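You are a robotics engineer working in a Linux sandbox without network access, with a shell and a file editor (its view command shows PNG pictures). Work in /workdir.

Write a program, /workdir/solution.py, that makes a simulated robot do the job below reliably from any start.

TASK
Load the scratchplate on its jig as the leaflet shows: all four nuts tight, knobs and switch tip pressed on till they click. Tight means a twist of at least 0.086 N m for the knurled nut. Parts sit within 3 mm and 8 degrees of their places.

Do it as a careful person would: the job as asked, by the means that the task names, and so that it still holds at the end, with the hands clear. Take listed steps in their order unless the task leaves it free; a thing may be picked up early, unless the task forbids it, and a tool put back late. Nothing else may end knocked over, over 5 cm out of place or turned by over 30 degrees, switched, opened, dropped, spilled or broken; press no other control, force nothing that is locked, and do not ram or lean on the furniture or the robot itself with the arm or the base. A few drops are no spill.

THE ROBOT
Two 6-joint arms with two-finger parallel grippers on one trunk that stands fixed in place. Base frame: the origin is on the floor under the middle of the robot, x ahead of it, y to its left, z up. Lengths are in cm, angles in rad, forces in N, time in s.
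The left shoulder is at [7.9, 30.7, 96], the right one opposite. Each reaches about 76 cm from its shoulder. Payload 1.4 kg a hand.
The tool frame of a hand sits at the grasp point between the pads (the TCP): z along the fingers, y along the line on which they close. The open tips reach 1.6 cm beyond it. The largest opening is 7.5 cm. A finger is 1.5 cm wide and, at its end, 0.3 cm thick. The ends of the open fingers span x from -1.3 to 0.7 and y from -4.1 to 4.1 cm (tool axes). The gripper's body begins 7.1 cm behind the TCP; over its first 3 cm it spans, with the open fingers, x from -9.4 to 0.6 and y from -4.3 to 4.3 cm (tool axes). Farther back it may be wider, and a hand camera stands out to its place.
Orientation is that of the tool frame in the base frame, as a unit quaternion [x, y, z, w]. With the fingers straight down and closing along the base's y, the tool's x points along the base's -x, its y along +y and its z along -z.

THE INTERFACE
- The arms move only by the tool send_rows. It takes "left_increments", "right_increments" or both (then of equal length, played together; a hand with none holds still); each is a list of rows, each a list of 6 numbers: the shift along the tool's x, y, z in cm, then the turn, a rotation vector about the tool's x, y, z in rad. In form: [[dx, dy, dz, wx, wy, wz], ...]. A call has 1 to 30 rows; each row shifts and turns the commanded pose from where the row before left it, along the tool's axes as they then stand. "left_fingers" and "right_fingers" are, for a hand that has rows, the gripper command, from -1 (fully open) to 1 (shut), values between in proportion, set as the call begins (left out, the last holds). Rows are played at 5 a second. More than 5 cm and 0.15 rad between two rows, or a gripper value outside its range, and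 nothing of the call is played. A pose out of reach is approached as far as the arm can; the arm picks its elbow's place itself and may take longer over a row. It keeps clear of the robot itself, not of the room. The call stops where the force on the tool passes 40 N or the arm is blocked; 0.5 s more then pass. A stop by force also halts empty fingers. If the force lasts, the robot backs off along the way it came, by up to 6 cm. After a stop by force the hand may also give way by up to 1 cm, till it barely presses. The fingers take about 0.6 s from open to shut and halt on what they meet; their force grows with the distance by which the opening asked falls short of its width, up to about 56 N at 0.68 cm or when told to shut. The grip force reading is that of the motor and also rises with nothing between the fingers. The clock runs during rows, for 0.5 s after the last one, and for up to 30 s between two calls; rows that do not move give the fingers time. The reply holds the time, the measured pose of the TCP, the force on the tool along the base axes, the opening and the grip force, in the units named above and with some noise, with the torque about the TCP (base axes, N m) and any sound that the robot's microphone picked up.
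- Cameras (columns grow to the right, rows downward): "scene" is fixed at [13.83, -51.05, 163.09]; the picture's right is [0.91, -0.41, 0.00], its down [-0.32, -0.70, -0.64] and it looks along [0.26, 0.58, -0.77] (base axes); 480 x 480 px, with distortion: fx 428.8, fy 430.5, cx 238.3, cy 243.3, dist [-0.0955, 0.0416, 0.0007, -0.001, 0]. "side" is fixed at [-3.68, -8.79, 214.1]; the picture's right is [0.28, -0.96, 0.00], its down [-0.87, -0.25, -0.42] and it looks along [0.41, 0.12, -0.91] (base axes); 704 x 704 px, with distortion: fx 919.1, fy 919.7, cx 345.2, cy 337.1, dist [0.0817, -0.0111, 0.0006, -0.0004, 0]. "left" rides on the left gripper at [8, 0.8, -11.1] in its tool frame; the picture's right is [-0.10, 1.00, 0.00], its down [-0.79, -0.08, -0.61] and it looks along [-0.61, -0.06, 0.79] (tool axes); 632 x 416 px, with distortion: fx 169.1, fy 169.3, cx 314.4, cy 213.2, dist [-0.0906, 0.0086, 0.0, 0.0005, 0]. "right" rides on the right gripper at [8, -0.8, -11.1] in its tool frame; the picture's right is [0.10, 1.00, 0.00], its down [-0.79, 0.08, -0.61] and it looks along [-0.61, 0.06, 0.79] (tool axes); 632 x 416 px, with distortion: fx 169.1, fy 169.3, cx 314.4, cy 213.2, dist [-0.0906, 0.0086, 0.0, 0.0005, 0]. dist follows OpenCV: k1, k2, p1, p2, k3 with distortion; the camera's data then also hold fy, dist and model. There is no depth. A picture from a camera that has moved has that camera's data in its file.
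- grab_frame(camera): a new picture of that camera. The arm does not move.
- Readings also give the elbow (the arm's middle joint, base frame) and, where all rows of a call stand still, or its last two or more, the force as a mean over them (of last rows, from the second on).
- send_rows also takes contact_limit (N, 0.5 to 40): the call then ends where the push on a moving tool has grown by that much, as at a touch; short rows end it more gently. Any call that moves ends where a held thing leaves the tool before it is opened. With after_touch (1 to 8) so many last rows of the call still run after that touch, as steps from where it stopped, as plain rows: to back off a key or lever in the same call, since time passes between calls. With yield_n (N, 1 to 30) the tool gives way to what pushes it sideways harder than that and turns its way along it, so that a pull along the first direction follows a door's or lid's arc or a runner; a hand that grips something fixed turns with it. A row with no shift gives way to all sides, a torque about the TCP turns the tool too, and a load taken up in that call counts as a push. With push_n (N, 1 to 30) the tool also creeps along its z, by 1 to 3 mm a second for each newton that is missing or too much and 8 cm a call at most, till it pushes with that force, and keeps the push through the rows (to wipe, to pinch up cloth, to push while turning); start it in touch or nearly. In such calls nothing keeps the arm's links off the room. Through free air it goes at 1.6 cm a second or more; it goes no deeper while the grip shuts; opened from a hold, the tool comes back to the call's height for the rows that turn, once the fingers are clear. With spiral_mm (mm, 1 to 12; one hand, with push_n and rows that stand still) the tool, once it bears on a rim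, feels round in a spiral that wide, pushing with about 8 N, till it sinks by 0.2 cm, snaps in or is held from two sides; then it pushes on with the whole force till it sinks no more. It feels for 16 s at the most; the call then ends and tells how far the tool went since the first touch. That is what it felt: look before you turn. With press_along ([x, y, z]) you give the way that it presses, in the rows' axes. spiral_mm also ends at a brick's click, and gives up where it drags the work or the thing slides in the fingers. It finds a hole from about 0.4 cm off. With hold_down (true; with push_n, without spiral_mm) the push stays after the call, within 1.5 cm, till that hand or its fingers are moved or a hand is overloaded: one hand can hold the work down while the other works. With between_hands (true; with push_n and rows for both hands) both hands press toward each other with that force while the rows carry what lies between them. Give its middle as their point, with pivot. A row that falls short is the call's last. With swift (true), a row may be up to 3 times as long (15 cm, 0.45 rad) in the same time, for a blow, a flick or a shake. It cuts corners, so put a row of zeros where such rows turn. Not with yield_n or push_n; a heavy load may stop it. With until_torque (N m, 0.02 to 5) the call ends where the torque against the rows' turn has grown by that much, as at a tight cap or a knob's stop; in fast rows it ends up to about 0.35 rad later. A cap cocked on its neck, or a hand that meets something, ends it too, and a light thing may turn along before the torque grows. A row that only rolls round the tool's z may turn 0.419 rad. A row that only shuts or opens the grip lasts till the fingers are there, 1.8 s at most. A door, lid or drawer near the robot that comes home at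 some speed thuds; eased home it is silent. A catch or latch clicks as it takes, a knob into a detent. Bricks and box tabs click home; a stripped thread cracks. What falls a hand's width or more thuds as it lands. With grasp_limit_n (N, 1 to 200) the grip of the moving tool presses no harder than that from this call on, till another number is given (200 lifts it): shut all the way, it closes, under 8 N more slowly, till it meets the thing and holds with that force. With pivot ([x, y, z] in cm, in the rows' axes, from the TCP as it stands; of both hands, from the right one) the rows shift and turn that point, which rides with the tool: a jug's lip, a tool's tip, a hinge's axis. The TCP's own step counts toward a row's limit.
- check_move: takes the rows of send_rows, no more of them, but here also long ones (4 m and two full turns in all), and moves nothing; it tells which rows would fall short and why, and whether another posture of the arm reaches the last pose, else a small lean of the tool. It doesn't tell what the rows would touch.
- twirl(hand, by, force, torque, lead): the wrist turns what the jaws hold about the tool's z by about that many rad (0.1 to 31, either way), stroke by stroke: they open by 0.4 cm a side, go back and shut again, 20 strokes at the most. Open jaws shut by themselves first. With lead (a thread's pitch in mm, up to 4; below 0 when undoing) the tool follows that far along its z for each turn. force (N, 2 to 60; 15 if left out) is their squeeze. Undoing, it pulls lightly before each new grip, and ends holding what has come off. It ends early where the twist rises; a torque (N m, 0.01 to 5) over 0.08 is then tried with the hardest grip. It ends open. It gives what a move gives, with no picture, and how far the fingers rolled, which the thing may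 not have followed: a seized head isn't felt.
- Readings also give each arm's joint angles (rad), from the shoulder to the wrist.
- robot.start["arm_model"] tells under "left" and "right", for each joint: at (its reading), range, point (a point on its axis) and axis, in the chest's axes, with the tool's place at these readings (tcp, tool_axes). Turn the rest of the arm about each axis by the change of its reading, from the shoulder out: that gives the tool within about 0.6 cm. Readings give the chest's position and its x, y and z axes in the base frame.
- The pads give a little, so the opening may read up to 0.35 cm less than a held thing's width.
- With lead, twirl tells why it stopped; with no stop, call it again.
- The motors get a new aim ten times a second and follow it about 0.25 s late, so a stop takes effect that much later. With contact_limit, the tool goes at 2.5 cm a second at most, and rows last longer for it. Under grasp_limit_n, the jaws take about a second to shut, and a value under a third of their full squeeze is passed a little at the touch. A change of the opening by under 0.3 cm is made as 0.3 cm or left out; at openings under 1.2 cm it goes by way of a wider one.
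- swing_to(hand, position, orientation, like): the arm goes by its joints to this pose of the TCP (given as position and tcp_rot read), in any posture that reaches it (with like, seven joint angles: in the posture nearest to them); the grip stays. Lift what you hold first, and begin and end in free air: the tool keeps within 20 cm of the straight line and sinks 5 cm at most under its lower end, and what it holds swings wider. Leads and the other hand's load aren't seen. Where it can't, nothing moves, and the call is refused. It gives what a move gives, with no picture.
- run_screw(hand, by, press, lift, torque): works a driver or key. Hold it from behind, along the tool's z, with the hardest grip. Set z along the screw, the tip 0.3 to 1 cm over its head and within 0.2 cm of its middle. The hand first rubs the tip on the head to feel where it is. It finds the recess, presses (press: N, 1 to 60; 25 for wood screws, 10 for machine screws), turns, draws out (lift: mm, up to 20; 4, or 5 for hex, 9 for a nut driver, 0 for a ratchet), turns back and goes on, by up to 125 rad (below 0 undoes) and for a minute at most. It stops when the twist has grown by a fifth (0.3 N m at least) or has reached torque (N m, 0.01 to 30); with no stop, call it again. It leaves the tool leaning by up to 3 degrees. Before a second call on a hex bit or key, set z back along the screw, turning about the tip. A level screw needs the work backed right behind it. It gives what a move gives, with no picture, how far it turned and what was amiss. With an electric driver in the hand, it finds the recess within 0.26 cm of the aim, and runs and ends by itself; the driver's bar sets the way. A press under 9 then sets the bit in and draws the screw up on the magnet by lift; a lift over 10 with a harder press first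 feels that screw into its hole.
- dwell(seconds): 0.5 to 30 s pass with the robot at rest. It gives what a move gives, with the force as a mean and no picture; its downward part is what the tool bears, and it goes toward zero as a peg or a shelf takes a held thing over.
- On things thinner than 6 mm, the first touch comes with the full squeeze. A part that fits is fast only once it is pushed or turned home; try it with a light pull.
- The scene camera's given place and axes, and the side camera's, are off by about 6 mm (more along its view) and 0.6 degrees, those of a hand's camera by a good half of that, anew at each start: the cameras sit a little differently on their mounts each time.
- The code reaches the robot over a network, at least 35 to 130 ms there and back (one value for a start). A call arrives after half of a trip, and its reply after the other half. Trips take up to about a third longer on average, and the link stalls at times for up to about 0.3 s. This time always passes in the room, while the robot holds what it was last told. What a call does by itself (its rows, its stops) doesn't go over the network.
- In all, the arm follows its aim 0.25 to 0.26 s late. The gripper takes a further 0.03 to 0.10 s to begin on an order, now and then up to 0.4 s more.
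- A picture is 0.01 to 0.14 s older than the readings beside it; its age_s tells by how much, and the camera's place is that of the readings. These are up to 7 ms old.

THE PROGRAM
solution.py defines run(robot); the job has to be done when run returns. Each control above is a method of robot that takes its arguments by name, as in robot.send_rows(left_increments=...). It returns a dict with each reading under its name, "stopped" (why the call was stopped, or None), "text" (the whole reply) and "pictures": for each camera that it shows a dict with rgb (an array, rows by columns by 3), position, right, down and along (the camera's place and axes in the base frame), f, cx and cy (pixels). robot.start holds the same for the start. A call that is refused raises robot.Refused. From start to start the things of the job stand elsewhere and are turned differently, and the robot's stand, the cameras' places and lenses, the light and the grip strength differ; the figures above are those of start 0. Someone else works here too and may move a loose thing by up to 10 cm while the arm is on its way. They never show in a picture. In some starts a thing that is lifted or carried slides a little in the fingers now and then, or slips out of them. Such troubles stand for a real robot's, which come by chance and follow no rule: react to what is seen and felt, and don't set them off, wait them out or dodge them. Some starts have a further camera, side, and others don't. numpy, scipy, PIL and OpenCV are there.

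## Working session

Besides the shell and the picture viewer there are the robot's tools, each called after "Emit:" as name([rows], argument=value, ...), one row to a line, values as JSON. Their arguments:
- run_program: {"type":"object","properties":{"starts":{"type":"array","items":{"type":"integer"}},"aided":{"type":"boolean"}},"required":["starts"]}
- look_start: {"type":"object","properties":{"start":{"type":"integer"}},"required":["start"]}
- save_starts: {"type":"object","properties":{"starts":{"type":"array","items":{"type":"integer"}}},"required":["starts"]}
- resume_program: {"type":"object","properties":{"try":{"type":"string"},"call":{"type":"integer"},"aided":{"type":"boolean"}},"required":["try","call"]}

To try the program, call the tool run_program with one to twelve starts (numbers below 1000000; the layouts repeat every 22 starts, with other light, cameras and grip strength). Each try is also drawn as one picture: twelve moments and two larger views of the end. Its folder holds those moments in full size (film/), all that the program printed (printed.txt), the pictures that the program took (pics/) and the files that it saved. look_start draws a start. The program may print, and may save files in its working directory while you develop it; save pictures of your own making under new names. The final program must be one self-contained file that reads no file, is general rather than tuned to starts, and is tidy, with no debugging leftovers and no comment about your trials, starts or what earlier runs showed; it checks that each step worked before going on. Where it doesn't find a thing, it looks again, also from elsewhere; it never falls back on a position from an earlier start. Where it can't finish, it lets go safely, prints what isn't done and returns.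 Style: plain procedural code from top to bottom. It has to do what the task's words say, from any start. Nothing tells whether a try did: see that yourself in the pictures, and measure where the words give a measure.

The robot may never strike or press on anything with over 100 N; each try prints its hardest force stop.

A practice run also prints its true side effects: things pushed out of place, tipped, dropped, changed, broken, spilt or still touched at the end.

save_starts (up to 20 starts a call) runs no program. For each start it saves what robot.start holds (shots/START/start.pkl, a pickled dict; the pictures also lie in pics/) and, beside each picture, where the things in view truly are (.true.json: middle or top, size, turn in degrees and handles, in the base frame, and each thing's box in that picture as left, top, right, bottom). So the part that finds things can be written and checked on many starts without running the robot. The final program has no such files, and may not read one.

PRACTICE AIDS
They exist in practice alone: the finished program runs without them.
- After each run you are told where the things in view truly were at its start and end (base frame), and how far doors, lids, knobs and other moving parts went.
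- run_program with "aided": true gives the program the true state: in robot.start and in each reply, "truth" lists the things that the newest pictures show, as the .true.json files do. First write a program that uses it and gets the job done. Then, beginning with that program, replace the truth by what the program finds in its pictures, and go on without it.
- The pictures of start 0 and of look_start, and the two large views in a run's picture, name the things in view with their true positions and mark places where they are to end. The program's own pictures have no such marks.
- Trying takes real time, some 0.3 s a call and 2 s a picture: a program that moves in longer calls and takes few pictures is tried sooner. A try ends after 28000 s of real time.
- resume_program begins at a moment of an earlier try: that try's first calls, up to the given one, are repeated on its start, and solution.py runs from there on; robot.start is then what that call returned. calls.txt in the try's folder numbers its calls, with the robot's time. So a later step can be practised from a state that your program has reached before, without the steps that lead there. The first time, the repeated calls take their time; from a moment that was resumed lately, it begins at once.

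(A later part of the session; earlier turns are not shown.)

```bash
cd /workdir && cat src/c_parts.py
```

```text
# ------------------------------------------------------------------- parts

def prism(outline, bottom, top, sharp=False):
    """An upright convex solid: its bounding planes and points along its edges."""
    rim = edge_points(outline, 0.0, 0.3)
    sides = np.roll(outline, -1, 0) - outline
    normals = np.c_[sides[:, 1], -sides[:, 0]] / np.linalg.norm(sides, axis=1, keepdims=True)
    planes = np.vstack([np.c_[normals, np.zeros(len(normals)), -(normals * outline).sum(1)],
                        [[0, 0, 1, -top], [0, 0, -1, bottom]]])
    return dict(outline=outline, bottom=bottom, top=top, rim=rim, planes=planes, sharp=sharp)


def stadium(length, width):
    return oblong(length, width, width / 2, count=6)


def rod(diameter, bottom, top):
    return prism(disc(diameter, count=max(12, int(diameter * 11))), bottom, top)


def box(length, width, bottom, top, middle=(0, 0)):
    return prism(oblong(length, width, 0, middle), bottom, top, True)


SHAPES = {
    "pickup": [prism(stadium(8.36, 2.42), 0, 0.17), prism(stadium(6.47, 1.26), 0.17, 1.75),
               prism(stadium(6.6, 1.39), 1.75, 1.9)],
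    "cap": [prism(stadium(6.98, 1.84), 0, 1.82)],
    "switch": [box(1.53, 1.76, 0, 2.53), rod(0.87, 2.53, 3.32), rod(0.38, 3.32, 4.93)],
    "pot": [rod(2.38, 0, 1.37), box(0.9, 1.58, 0, 1.16, (-1.44, 0)), rod(0.86, 1.37, 2.29), rod(0.59, 2.29, 3.68),
            *(box(0.38, 0.26, 0.3, 1.17, (-1.71, y)) for y in (-0.5, 0, 0.5))],
    "jack": [box(2.35, 1.85, 0, 2.18), rod(0.91, 2.18, 3.07)],
    "nut": [rod(1.52, 0, 0.38), rod(0.98, 0.37, 0.38)],
    "knob": [rod(1.9, 0, 1.49)],
    "tip": [rod(0.84, 0, 1.55)],
    "strip": [box(19.3, 2.8, 0, 0.3)],
    "peg": [rod(1.2, 0, 2.0)],
}


PLATE_OUTLINE = np.array([
    (6.95, 11.4), (6.4, 11.52), (5.7, 11.45), (5.25, 11.22), (4.45, 10.6), (2.95, 10.2), (1.75, 10.13), (-1.2, 10.13),
    (-2.3, 10.28), (-3.65, 10.68), (-4.5, 11.22), (-5.5, 12.12), (-6.2, 12.48), (-6.7, 12.56), (-7.35, 12.44),
    (-7.76, 12.2), (-8.03, 11.8), (-8.13, 11.2), (-7.72, 8.9), (-7.52, 6.5), (-7.52, -5.05), (-7.33, -7.0),
    (-6.9, -8.85), (-6.55, -9.9), (-5.85, -10.9), (-4.95, -11.58), (-4.0, -11.92), (-3.3, -11.98), (-2.2, -11.82),
    (-1.63, -11.52), (-1.2, -10.9), (-0.48, -8.45), (0.08, -7.24), (0.55, -6.9), (1.45, -6.58), (2.05, -6.48),
    (7.0, -6.37), (7.5, -6.18), (7.88, -5.77), (8.13, -4.5), (8.12, -0.7), (7.78, 9.45), (7.6, 10.75), (7.35, 11.12)])
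PLATE_HOLES = [stadium(7.1, 1.92) + slot for slot in SLOTS] + [disc(1.0, stud, 12) for stud in STUDS]
PLATE_THICKNESS = 0.2
SHAPES["plate"] = np.vstack([edge_points(PLATE_OUTLINE, PLATE_THICKNESS * 0.75, 0.6)]
                            + [edge_points(hole, PLATE_THICKNESS * 0.75, 0.35, -1) for hole in PLATE_HOLES])


PLATE_BODIES = [prism(piece[ConvexHull(piece).vertices], 0, PLATE_THICKNESS)
                for piece in (PLATE_OUTLINE[PLATE_OUTLINE[:, 1] > -7.3], PLATE_OUTLINE[19:33])]
JIG_BODY = prism(JIG_OUTLINE, 0, JIG_TOP)


def moved_planes(planes, pose):
    return planes @ inv(pose)


def hull_planes(points):
    return np.unique(ConvexHull(points).equations.round(5), axis=0)


def behind(points, eye, planes, margin=0.03):
    """Which points a convex solid hides from the eye."""
    start, end = points @ planes[:, :3].T + planes[:, 3] + margin, planes[:, :3] @ eye + planes[:, 3] + margin
    share = start / np.where(abs(start - end) < 1e-9, 1e-9, start - end)
    enter = np.where(start > 0, np.where(end > 0, 2, share), 0).max(1)
    leave = np.where((start <= 0) & (end > 0), share, 1).min(1)
    return enter < leave


def seen_edges(shape, eye):
    """Points, tangents and outward normals of a shape's edges that show from an eye, in its frame."""
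    rows = []
    for solid in shape:
        rim = solid["rim"]
        facing = ((eye - rim[:, 0]) * rim[:, 2]).sum(1) > 0
        for height, way in ((solid["top"], 1), (solid["bottom"], -1)):
            edge = rim[facing | (way * (eye[2] - height) > 0)].copy()
            edge[:, 0, 2] = height
            rows.append(edge)
        front = solid["planes"][:-2] @ np.append(eye, 1) > 0
        count = max(1, int((solid["top"] - solid["bottom"]) / 0.25))
        heights = solid["bottom"] + (np.arange(count) + 1) / (count + 1) * (solid["top"] - solid["bottom"])
        for k in np.flatnonzero((front != np.roll(front, 1)) | (front & solid["sharp"])):
            outward = solid["planes"][k, :3] + solid["planes"][:-2][k - 1, :3]
            rows.append([[[*solid["outline"][k], z], [0, 0, 1], outward] for z in heights])
    rows = np.vstack(rows)
    for solid in shape if len(shape) > 1 else ():
        rows = rows[~behind(rows[:, 0], eye, solid["planes"])]
    return rows


def hand_solids(view):
    """The hand's own solids in a view, as planes in the bench frame."""
    tool = view["pose"] @ inv(view["mount"])
    blocks = [on_finger(block, side, view["opening"]) for block in FINGER_BLOCKS for side in (1, -1)]
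    return [moved_planes(hull_planes(block), tool) for block in blocks + BODY_BLOCKS]


def shown_edges(view, shape, pose, others=()):
    """Edges of a shape at a bench pose that neither the hand nor other solids hide in a view."""
    eye = view["pose"][:3, 3]
    rows = shape if isinstance(shape, np.ndarray) else seen_edges(shape, apply(inv(pose), eye))
    points = apply(pose, rows[:, 0])
    if "solids" not in view:
        view["solids"] = hand_solids(view)
    keep = in_frame(view, pixels(view, points)) & (apply(inv(view["pose"]), points)[:, 2] > 1)
    for planes in view["solids"]:
        keep &= ~behind(points, eye, planes, -0.1)
    for planes in others:
        keep &= ~behind(points, eye, planes)
    return rows[keep]


def contrast(view):
    """The picture with its dark tones spread, and the local direction of its edges."""
    if "tones" not in view:
        view["tones"] = 110 * np.log(view["soft"] + 25)
        across, down = (cv2.Sobel(view["tones"], -1, *order) / 8 for order in ((1, 0), (0, 1)))
        grain = np.dstack([(across ** 2 - down ** 2).mean(2), 2 * (across * down).mean(2), (across ** 2 + down ** 2).mean(2)])
        grain = cv2.GaussianBlur(grain, (0, 0), 0.6)
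        view["grain"] = grain[..., :2] / (grain[..., 2:] + 16)
    return view["tones"], view["grain"]


def spots_at(view, poses, points):
    """Pixels of a thing's points for each of its poses."""
    into = inv(view["pose"]) @ poses
    return project(view, np.einsum("kij,nj->kni", into[:, :3, :3], points) + into[:, None, :3, 3])


def edge_agreement(view, spots, normals):
    """From -1 to 1 for each spot: how well an edge of the picture runs across the normal there."""
    grain = sample(contrast(view)[1], spots, cv2.INTER_LINEAR)
    return grain[..., 0] * (normals[:, 0] ** 2 - normals[:, 1] ** 2) + grain[..., 1] * 2 * normals[:, 0] * normals[:, 1]


def edge_scores(views, shape, poses, others=()):
    """How well the edges in the views fit each of many poses, all near the middle one."""
    middle, total, count = poses[len(poses) // 2], np.zeros(len(poses)), 0
    for view in views:
        rows = shown_edges(view, shape, middle, others)
        if len(rows) > 5:
            normals = edge_normals(view, inv(view["pose"]) @ middle, *rows.transpose(1, 0, 2))[1]
            total += edge_agreement(view, spots_at(view, poses, rows[:, 0]), normals).sum(1)
            count += len(rows)
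    return total / (count + 10)


def grain_round(view, poses, points):
    """The direction of the picture's edges at and round a thing's points, for each of its poses."""
    around = 1.2 * np.array([(0, 0), (1, 0), (-1, 0), (0, 1), (0, -1)])
    return sample(contrast(view)[1], spots_at(view, poses, points)[:, :, None] + around, cv2.INTER_LINEAR)


def search_pose(views, shape, poses, others=()):
    scores = edge_scores(views, shape, poses, others)
    return poses[np.argmax(scores)], float(scores.max())


def nearest_edges(view, spots, normals, span):
    """The strongest change of colour along each normal: how far off it is, and its strength."""
    steps = np.arange(-span - 1, span + 1.01, 0.5)
    along = normals[:, ::-1] * [1, -1]
    line = spots[:, None] + steps[None, :, None] * normals[:, None]
    profile = sum(sample(contrast(view)[0], line + k * along[:, None]) for k in (-0.7, 0.7)) / 2
    change, steps = profile[:, 2:] - profile[:, :-2], steps[1:-1]
    strength = np.sqrt((change ** 2).mean(2))
    peaks = (strength[:, 1:-1] >= strength[:, :-2]) & (strength[:, 1:-1] >= strength[:, 2:])
    best = 1 + np.argmax(peaks * np.minimum(strength[:, 1:-1], 25) * np.exp(-(steps[1:-1] / span) ** 2), 1)
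    before, peak, after = (strength[np.arange(len(best)), best + k] for k in (-1, 0, 1))
    offset = steps[best] + 0.5 * np.clip(0.5 * (before - after) / np.minimum(before - 2 * peak + after, -1e-6), -1, 1)
    rise = change[np.arange(len(best)), best].mean(1)
    return offset + PART_BLEED * np.tanh(rise / 20), np.where(peaks.any(1), peak, 0)


PART_BLEED = 0.33


def fit_pose(views, shape, pose, spread, others=(), frame=None, spans=(2.5, 2, 1.5, 1.5)):
    """Refine a shape's pose by its edges. spread: how far it may be off, along and about the frame's axes."""
    frame = pose if frame is None else frame
    spread, offset = np.maximum(spread, 1e-4), np.zeros(6)

    def placed(six):
        return frame @ to_pose(six) @ inv(frame) @ pose

    for span in spans:
        found = []
        for view in views:
            rows = shown_edges(view, shape, placed(offset), others)
            if len(rows) > 5:
                spots, normals = edge_normals(view, inv(view["pose"]) @ placed(offset), *rows.transpose(1, 0, 2))
                away, strength = nearest_edges(view, spots, normals, span)
                found.append((view, rows[:, 0], spots + away[:, None] * normals, normals, strength))
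        if not found:
            return pose, 0.0
        trust = np.concatenate([np.clip((strength - 2.5) / 8, 0, 1) for *_, strength in found])

        def misses(six):
            return np.concatenate([((pixels(view, apply(placed(six), points)) - seen) * normals).sum(1)
                                   for view, points, seen, normals, _ in found])

        for _ in range(2):
            miss, slope = jacobian(misses, offset)
            weight = 2 * trust / (1 + (miss / (span / 3.5)) ** 2)
            offset = offset - np.linalg.solve(slope.T @ (weight[:, None] * slope) + np.diag(spread ** -2),
                                              slope.T @ (weight * miss) + offset / spread ** 2)
    return placed(offset), float((trust * (abs(miss) < 0.6)).sum() / (len(miss) + 5))


# ------------------------------------------------------------ finding them

def tints(view):
    """Lightness, redness and blueness of each pixel, as logarithms, against the green bench top."""
    if "tints" not in view:
        logs = np.log(view["soft"] + 6)
        values = np.dstack([logs.mean(2), logs[..., 0] - logs[..., 1], logs[..., 2] - logs[..., 1]])
        green = values[(view["hidden"] == 0) & (values[..., 1] + values[..., 2] < -0.2) & (values[..., 1] < -0.02)]
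        view["tints"] = values - (np.median(green, 0) if len(green) > 500 else np.array([4.6, -0.15, -0.23])).astype(np.float32)
    return view["tints"]


COLOURS = {
    "green": ((0.0, 0.0, 0.0), (0.6, 0.06, 0.06)),
    "cream": ((0.65, 0.24, 0.02), (0.25, 0.06, 0.07)),
    "black": ((-0.9, 0.22, 0.12), (0.5, 0.07, 0.10)),
    "steel": ((0.3, 0.22, 0.08), (0.45, 0.06, 0.09)),
    "brass": ((-0.1, 0.43, -0.55), (0.5, 0.10, 0.25)),
    "shell": ((-0.4, 0.85, -0.28), (0.5, 0.22, 0.25)),
    "coil": ((-1.0, 0.72, -0.55), (0.5, 0.25, 0.35)),
    "copper": ((-0.5, 0.85, -0.54), (0.5, 0.14, 0.2)),
    "wood": ((0.25, 0.40, -0.25), (0.45, 0.06, 0.09)),
    "amber": ((0.0, 0.66, -0.75), (0.5, 0.14, 0.3)),
}


def likeness(values, colours):
    """From 0 to 1: how much tints look like the nearest of some colours."""
    return np.max([np.exp(-0.3 * (((values - mean) / spread) ** 2).sum(-1))
                   for mean, spread in np.float32([COLOURS[name] for name in colours.split()])], 0)


# What shows of each kind: colours, height, filled outline, holes in it, weight.
PATCHES = {
    "plate": [("shell", 1.4, PLATE_OUTLINE, PLATE_HOLES, 1.0)],
    "cap": [("cream", 1.8, stadium(7.0, 1.8), [], 1.0)],
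    "pickup": [("black coil", 0.3, stadium(8.3, 2.3), [], 0.9), ("steel", 1.9, stadium(6.0, 0.6), [], 0.6)],
    "jack": [("black", 1.9, oblong(2.35, 1.85), [], 0.8), ("steel", 2.8, disc(0.9), [], 0.6)],
    "pot": [("steel", 1.3, disc(2.3), [], 0.8), ("brass", 3.1, disc(0.6), [], 0.5),
            ("brass coil", 1.1, oblong(0.7, 1.5, 0, (-1.55, 0)), [], 0.5)],
    "knob": [("black", 1.3, disc(1.9), [], 1.3)],
    "strip": [("wood brass", 0.3, oblong(19.3, 2.8), [], 1.3)],
    "nut": [("brass", 1.75, disc(1.5), [disc(0.8)], 1.3)],
    "switch": [("steel", 2.55, oblong(1.55, 1.75), [], 0.9), ("steel", 3.2, disc(0.8), [], 0.5)],
    "tip": [("amber", 0.4, oblong(1.5, 0.7), [], 1.3)],
}
COUNTS = {"plate": 1, "cap": 3, "pickup": 3, "jack": 1, "pot": 2, "knob": 2, "strip": 1, "nut": 4, "switch": 1, "tip": 1}
PERIODS = {"plate": 2 * np.pi, "pot": 2 * np.pi, "tip": 2 * np.pi, "knob": 0.0, "nut": 0.0}
ROUND = ("knob", "nut", "tip")
REST_HEIGHTS = {"plate": 1.2, "nut": 1.32, "tip": 0.42}
CELL = 0.2
BENCH_REGION = (-27.5, 16, -52, 20)
LYING = turn(1, np.pi / 2) @ shift(0, 0, -0.78)


def resting(kind, x, y, yaw):
    """Pose of a loose part as it lies about on the bench."""
    return flat(x, y, yaw, REST_HEIGHTS.get(kind, 0.0)) @ (LYING if kind == "tip" else np.eye(4))


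def colour_layer(views, colours, height, xs, ys):
    """For a level grid: how much its points look like some colours, in the mean over the views."""
    grid = np.stack([*np.meshgrid(xs, ys, indexing="ij"), np.full((len(xs), len(ys)), height)], -1).astype(np.float32)
    total, weights = 0.0, 2e-5
    for view in views:
        points = apply(inv(view["pose"]), grid)
        spots = project(view, points)
        distance = np.linalg.norm(points, axis=-1)
        valid = (points[..., 2] > 1) & in_frame(view, spots, 2) & (sample(view["hidden"], spots, cv2.INTER_NEAREST) == 0)
        weight = valid * (view["pose"][2, 3] - height) / distance ** 3
        total, weights = total + weight * sample(likeness(tints(view), colours), spots, cv2.INTER_LINEAR), weights + weight
    return (total / weights).astype(np.float32)


def stencil(outline, holes, yaw):
    """Weights that sum the inside of an outline and subtract a band round it."""
    half = int(np.linalg.norm(outline, axis=1).max() / CELL) + 5
    fine = np.zeros((8 * half + 4,) * 2, np.uint8)
    for shape, value in [(outline, 255)] + [(hole, 0) for hole in holes]:
        spots = (shape @ turn(2, yaw)[:2, :2].T / CELL + half) * 4 + 1.5
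        cv2.fillPoly(fine, [np.round(spots[:, ::-1] * 16).astype(np.int32)], value, shift=4)
    band = cv2.dilate(fine, cv2.getStructuringElement(cv2.MORPH_ELLIPSE, (29, 29))) - cv2.dilate(fine, np.ones((5, 5)))
    inside, band = (cv2.resize(mask.astype(np.float32), None, fx=0.25, fy=0.25, interpolation=cv2.INTER_AREA)
< truncated lines 302-314 >
... yaw in yaws:
        scores = sum(weight * cv2.filter2D(layer, -1, stencil(outline, holes, yaw))
                     for layer, (_, _, outline, holes, weight) in zip(layers, PATCHES[kind]))
        best_yaw[scores > best] = yaw
        best = np.maximum(best, scores)
    edge = int(margin / CELL)
    best[:edge], best[-edge:], best[:, :edge], best[:, -edge:] = -9, -9, -9, -9
    found = []
    for _ in range(count):
        i, j = np.unravel_index(np.argmax(best), best.shape)
        found.append((float(best[i, j]), xs[i], ys[j], best_yaw[i, j]))
        best[max(0, i - 7):i + 8, max(0, j - 7):j + 8] = -9
    return found


def corners(solid):
    return np.vstack([np.c_[solid["outline"], np.full(len(solid["outline"]), z)] for z in (solid["bottom"], solid["top"])])


def bodies(kind):
    return PLATE_BODIES if kind == "plate" else SHAPES[kind]


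def points_of(kind, pose):
    return apply(pose, np.vstack([corners(solid) for solid in bodies(kind)]))


def grounded(kind, pose, height=0.0):
    """The pose moved up or down till its lowest point is at a height."""
    return shift(0, 0, height - points_of(kind, pose)[:, 2].min()) @ pose


def upright(part):
    return part["pose"][2, 2] > 0.8


def solids(parts, but=None):
    """The parts' convex solids as planes in the bench frame."""
    return [moved_planes(solid["planes"], part["pose"]) for part in parts if part is not but
            for solid in bodies(part["kind"])]


def carry(hand, tool):
    """Move the held part along with the tool."""
    part = state[hand]["held"]
    if part:
        part["pose"] = tool @ part["grip"]


def nearest_views(views, pose, count):
    """The views that show a place best."""
    def worth(view):
        point = apply(inv(view["pose"]), pose[:3, 3] + [0, 0, 1])
        spot = project(view, point)[None]
        clear = point[2] > 1 and in_frame(view, spot, 10)[0] and not sample(view["hidden"], spot, cv2.INTER_NEAREST)[0]
        return clear * view["pose"][2, 3] / norm(point) ** 3
    return [view for view in sorted(views, key=worth, reverse=True)[:count] if worth(view) > 0]


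def nudges(pose, reach_by, count, yaws=(0.0,)):
    """Poses on a level grid round one, turned about the upright; the given one is in the middle."""
    steps = np.linspace(-reach_by, reach_by, count)
    x, y, yaw = (grid.ravel() for grid in np.meshgrid(steps, steps, yaws, indexing="ij"))
    return flat(pose[0, 3] + x, pose[1, 3] + y, yaw) @ shift(-pose[0, 3], -pose[1, 3]) @ pose


def colour_match(views, kind, pose):
    """From 0 to 1: how well the views show a kind's colours at a pose."""
    if kind in COATS and pose[2, 2] < 0.8:
        return float(coat_scores(views, kind, pose[None])[0])
    base = pose @ inv(resting(kind, 0, 0, 0))
    matches, weights = [], []
    for colours, height, outline, holes, weight in PATCHES[kind]:
        middle = outline.mean(0)
        inner = middle + (edge_points(outline, height, 0.4)[:, 0, :2] - middle) * (0.85 if holes else 0.6)
        points = apply(base, np.c_[inner, np.full(len(inner), height)])
        values = []
        for view in views:
            spots = pixels(view, points)
            clear = in_frame(view, spots) & (sample(view["hidden"], spots, cv2.INTER_NEAREST) == 0)
            values += list(likeness(sample(tints(view), spots, cv2.INTER_LINEAR), colours)[clear])
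        matches.append(np.mean(values) if values else 0.0)
        weights.append(weight)
    return float(np.average(matches, weights=weights))


LEVEL = np.array([0.2, 0.2, 0.0, 0.0, 0.0, 0.06])


def amber_blot(view, point):
    """The tip's blot near a point: the eye, the ray to its middle, and its long axis. None if there is none."""
    eye = view["pose"][:3, 3]
    across = np.linalg.svd((point - eye)[None])[2][1:]
    grid = np.stack(np.meshgrid(*[np.arange(-2.6, 2.6, 0.05)] * 2), -1)
    _, redness, blueness = np.moveaxis(sample(tints(view), pixels(view, point + grid @ across), cv2.INTER_LINEAR), -1, 0)
    count, labels = cv2.connectedComponents(((redness > 0.36) & (blueness < -0.42)).astype(np.uint8))
    blots = [blot for blot in (grid[labels == k] for k in range(1, count)) if 220 < len(blot) < 950]
    if not blots:
        return None
    blot = min(blots, key=lambda blot: norm(blot.mean(0)))
    ray, (spreads, axes) = point + blot.mean(0) @ across - eye, np.linalg.eigh(np.cov(blot.T))
    return eye, ray / norm(ray), axes[:, 1] @ across * (1 - spreads[0] / spreads[1])


def fit_tip(views, pose):
    """The tip's pose near a guess, standing or lying, and how far its blots are from that in the worst view."""
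    middle = apply(pose, (0, 0, 0.78))
    blots = [amber_blot(view, middle) for view in views]
    if any(blot is None for blot in blots):
        return pose, np.inf
    eyes, rays, axes = (np.array(column) for column in zip(*blots))
    across, normals = np.eye(3) - rays[:, :, None] * rays[:, None], np.cross(rays, axes)
    way = np.linalg.eigh(normals[:, :2].T @ normals[:, :2])[1][:, 0]
    way = way * np.copysign(1, way @ pose[:2, 2])
    fits = []
    for height, stance in ((0.78, turn(1, np.pi * (pose[2, 2] < -0.8)) @ shift(0, 0, -0.78)), (0.42, LYING)):
        z = support(middle) + height
        x, y = np.linalg.solve(across.sum(0)[:2, :2], np.einsum("nij,nj->i", across, eyes - [0, 0, z])[:2])
        found = flat(x, y, np.arctan2(way[1], way[0]), z) @ stance
        misses = np.linalg.norm(np.einsum("nij,nj->ni", across, eyes - [x, y, z]), axis=1)
        fits.append((found, float(np.hypot(misses, 0.7 * normals @ found[:3, 2]).max())))
    return min(fits, key=lambda fit: fit[1])


def end_darkness(view, pose):
    """How much darker than its side the tip's end toward the camera is, and which end that is (1 is the top)."""
    end = np.sign(apply(inv(pose), view["pose"][:3, 3])[2] - 0.78)
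    face = [(x, y, 0.78 + 0.72 * end) for x in (-0.1, 0, 0.1) for y in (-0.1, 0, 0.1)]
    side = [(-0.3, y, z) for y in (-0.1, 0.1) for z in (0.5, 0.8, 1.1)]
    face, side = (sample(view["soft"], pixels(view, apply(pose, points)))[:, 0].mean() + 6 for points in (face, side))
    return float(np.log(side / face)), end


# The colours of each kind's solids, and how it may lie when it has fallen: its tilt and its turn about its own axis.
COATS = {"pickup": ("black", "coil copper", "black"), "cap": ("cream",), "switch": ("steel",) * 3,
         "pot": ("steel", "coil amber", "steel", "brass amber"), "jack": ("black", "steel"), "knob": ("black",), "nut": ("brass",)}
SIDEWAYS = [(np.pi / 2, 0), (np.pi / 2, np.pi / 2)]
FALLEN = {"pickup": [(1.85, 0), (np.pi, 0)], "cap": [(np.pi / 2, 0)], "switch": SIDEWAYS, "jack": SIDEWAYS,
          "pot": [(tilt, k * np.pi / 4) for tilt in (np.pi / 2, 1.94) for k in range(8)], "knob": [(np.pi / 2, 0)], "nut": []}


def coat_scores(views, kind, poses, others=()):
    """From 0 to 1: how well the colours in the views fit each of many poses, all near the middle one."""
    middle, total, count = poses[len(poses) // 2], np.zeros(len(poses)), 0
    hiding = list(others) + solids([dict(kind=kind, pose=middle)])
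    for solid, colours in zip(SHAPES[kind], COATS[kind]):
        rim, low, high = solid["rim"][::2, 0], solid["bottom"], solid["top"]
        inner = rim.mean(0) + 0.6 * (rim - rim.mean(0))
        points = np.vstack([inner + [0, 0, z] for z in (low, high)]
                           + [rim + [0, 0, z] for z in np.linspace(low, high, int((high - low) / 0.4) + 2)[1:-1]] + [rim[:0]])
        for view in views:
            shown = shown_edges(view, points[:, None], middle, hiding)[:, 0]
            if len(shown):
                if colours not in view:
                    view[colours] = likeness(tints(view), colours)
                total += sample(view[colours], spots_at(view, poses, shown), cv2.INTER_LINEAR).sum(1)
                count += len(shown)
    return total / (count + 5)


def centre_of(kind, pose):
    points = points_of(kind, np.eye(4))
    return apply(pose, (points.min(0) + points.max(0)) / 2)


def fit_stance(views, kind, point, others):
    """The best of all the ways in which a kind can rest near a point: its pose, and how well edges and colours fit."""
    def best(poses):
        scores = edge_scores(views, SHAPES[kind], poses, others) + coat_scores(views, kind, poses, others)
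        return poses[np.argmax(scores)], float(scores.max())

    def refined(pose):
        pose = best(nudges(pose, 0.24, 7, np.linspace(-0.16, 0.16, 9)))[0]
        level, tipped = (best(fit_pose(views, SHAPES[kind], pose, spread, others, shift(centre_of(kind, pose)), spans)[0][None])
                         for spread, spans in ((LEVEL, (2, 1.5)), (np.array([0.3, 0.3, 0.3, 0.2, 0.2, 0.1]), (4, 3, 2, 1.5))))
        floating = points_of(kind, tipped[0])[:, 2].min() > support(point) + 0.5
        return tipped if tipped[1] > level[1] + 0.12 and not floating else level

    fits = []
    for tilt, spin in [(0, 0)] + FALLEN[kind]:
        stance = turn(0, tilt) @ turn(2, spin) @ shift(-centre_of(kind, np.eye(4)))
        period = 2 * np.pi if np.sin(tilt) > 0.1 else PERIODS.get(kind, np.pi)
        fits += [best(nudges(flat(*point[:2], yaw) @ grounded(kind, stance, support(point)), 1.2, 13))
                 for yaw in np.arange(0, max(period - 0.01, 0.01), np.pi / 10)]
    return max((refined(pose) for pose, _ in sorted(fits, key=lambda fit: -fit[1])[:6]), key=lambda fit: fit[1])


def blots(views, kind, near, count):
    """The points where something new with a kind's colours lies on the bench or the jig; those near a point come first."""
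    xs, ys = np.arange(*BENCH_REGION[:2], CELL), np.arange(*BENCH_REGION[2:], CELL)
    grid = np.stack(np.meshgrid(xs, ys, indexing="ij"), -1)
    index, tops = cells(grid), level_tops()
    plate = (paint(of_kind("plate")) > paint([]))[index]
    known = cv2.dilate(paint(state["parts"]) - tops, round_kernel(0.3))[index] > 0
    was_free = (cv2.dilate(np.float32(state["bare"]), round_kernel(1.2)) + tops)[index] > 0
    own, plain, shell = (colour_layer(views, colours, tops[index] + 0.6, xs, ys)
                         for colours in (" ".join(COATS[kind]), "green wood", "shell"))
    layer = own * (1 - np.where(plate, shell, plain)) ** 2 * (was_free & ~known)
    size = np.ptp(points_of(kind, np.eye(4)), axis=0).max() ** 0.5 / CELL
    scores = cv2.GaussianBlur(layer, (0, 0), 0.35 * size) - cv2.GaussianBlur(layer, (0, 0), 1.2 * size)
    scores = scores / (1 + ((grid - near[:2]) ** 2).sum(-1) / 200)
    points = []
    for _ in range(count):
        i, j = np.unravel_index(np.argmax(scores), scores.shape)
        points.append(np.array([xs[i], ys[j], tops[index][i, j] + 0.8]))
        scores[max(0, i - 8):i + 9, max(0, j - 8):j + 9] = -9
    return points


def pin_down(views, kind, pose, reach_by=0.4, others=(), any_yaw=False):
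    """Best pose of a resting part near a guess, and how well its edges and its colours fit."""
    period = PERIODS.get(kind, np.pi) if abs(pose[2, 2]) > 0.8 else 2 * np.pi
    yaws = np.linspace(-0.12, 0.12, 7) * (0.4 if kind in ("plate", "strip") else 1) if period else (0.0,)
    about = shift(pose[:3, 3])
    fits = []
    for yaw in np.arange(0, period - 0.01, np.pi if kind == "tip" else np.pi / 12) if any_yaw and period else (0.0,):
        guess = about @ turn(2, yaw) @ inv(about) @ pose
        found, edges = search_pose(views, SHAPES[kind], nudges(guess, reach_by, 2 * int(reach_by / 0.1) + 1, yaws), others)
        fits.append((edges + 0.6 * colour_match(views, kind, found), edges, found))
    _, edges, found = max(fits, key=lambda fit: fit[0])
    if kind == "pot":
        fits = [search_pose(views, SHAPES[kind], nudges(found @ turn(2, yaw), 0.12, 5), others)
                for yaw in np.linspace(-0.28, 0.28, 15)]
        found, edges = max(fits, key=lambda fit: fit[1] - 0.25 * (not any_yaw) * abs(yaw_of(inv(pose) @ fit[0])))
    found, _ = fit_pose(views, SHAPES[kind], found, LEVEL * [1, 1, 1, 1, 1, period > 0], others, shift(found[:3, 3]))
    return found, edges, colour_match(views, kind, found)


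def fit_plate(views, pose, pivot):
    """The plate's pose near a guess, from which it may have slid and tipped about a frame, and how well its edges fit."""
    shape, others = SHAPES["plate"], solids([part for part in state["parts"] if part["kind"] != "plate"])

    def refined(guess):
        for spans in ((4, 3), (2, 1.5, 1.5)):
            guess, fit = fit_pose(views, shape, guess, np.array([0.3, 0.3, 0.4, 0.05, 0.05, 0.03]), others, None, spans)
        return guess, fit

    best = refined(pose)
    if best[1] < 0.55:
        x, y, z = (grid.ravel() for grid in np.meshgrid(np.linspace(-1.4, 1.4, 15), (-0.2, 0, 0.2), np.linspace(-1.4, 1.4, 15)))
        guesses = [search_pose(views, shape, pivot @ shift(x, y, z) @ turn(1, pitch) @ turn(0, roll) @ inv(pivot) @ pose, others)
                   for pitch in np.linspace(-0.54, 0.54, 37) for roll in ((-0.05, 0, 0.05) if abs(pitch) < 0.25 else (0,))]
        fits = [refined(guess) for guess, _ in sorted(guesses, key=lambda guess: -guess[1])[:6]]
        best = max(fits + [best], key=lambda fit: fit[1])
    return best


def overlap(kind, pose, part):
    """Whether a kind at a pose would stand where another part is."""
    points = apply(inv(part["pose"]) @ pose, [corners(solid).mean(0) for solid in bodies(kind)])
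    return any((points @ solid["planes"][:-2, :3].T + solid["planes"][:-2, 3]).max(1).min() < 0.3
               for solid in bodies(part["kind"]))


def along_strip(views, strip):
    """The places on the strip whose edges look most like a nut."""
    found = []
    for x in np.arange(-9.0, 9.1, 0.6):
        guess = resting("nut", *apply(strip["pose"], [x, 0, 0])[:2], 0.0)
        pose, edges = search_pose(nearest_views(views, guess, 5), SHAPES["nut"], nudges(guess, 0.3, 7))
        found.append((edges, pose[0, 3], pose[1, 3], 0.0))
    return sorted(found, reverse=True)


def identify(views, kind, known, region):
    """Likely loose parts of a kind that are not among the known ones, with their scores, the best first."""
    strips = [part for part in known if part["kind"] == "strip"]
    if kind == "nut":
        guesses = sum((along_strip(views, strip) for strip in strips), [])
        known = [part for part in known if part["kind"] != "strip"]
    else:
        guesses = candidates(views, kind, region, COUNTS[kind] + 5)
    found = []
    for score, x, y, yaw in guesses:
        pose = resting(kind, x, y, yaw)
        if score > 0.15 and not any(overlap(kind, pose, part) for part in known + [one for _, one in found]):
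            near = nearest_views(views, pose, 5)
            pose, edges, match = pin_down(near, kind, pose, 0.4, [JIG_BODY["planes"]], kind in ("pot", "jack", "switch", "tip"))
            found.append((score + edges + match, dict(kind=kind, pose=pose, placed=False, views=[], marks=(score, edges, match))))
    return sorted(found, key=lambda one: -one[0])
```

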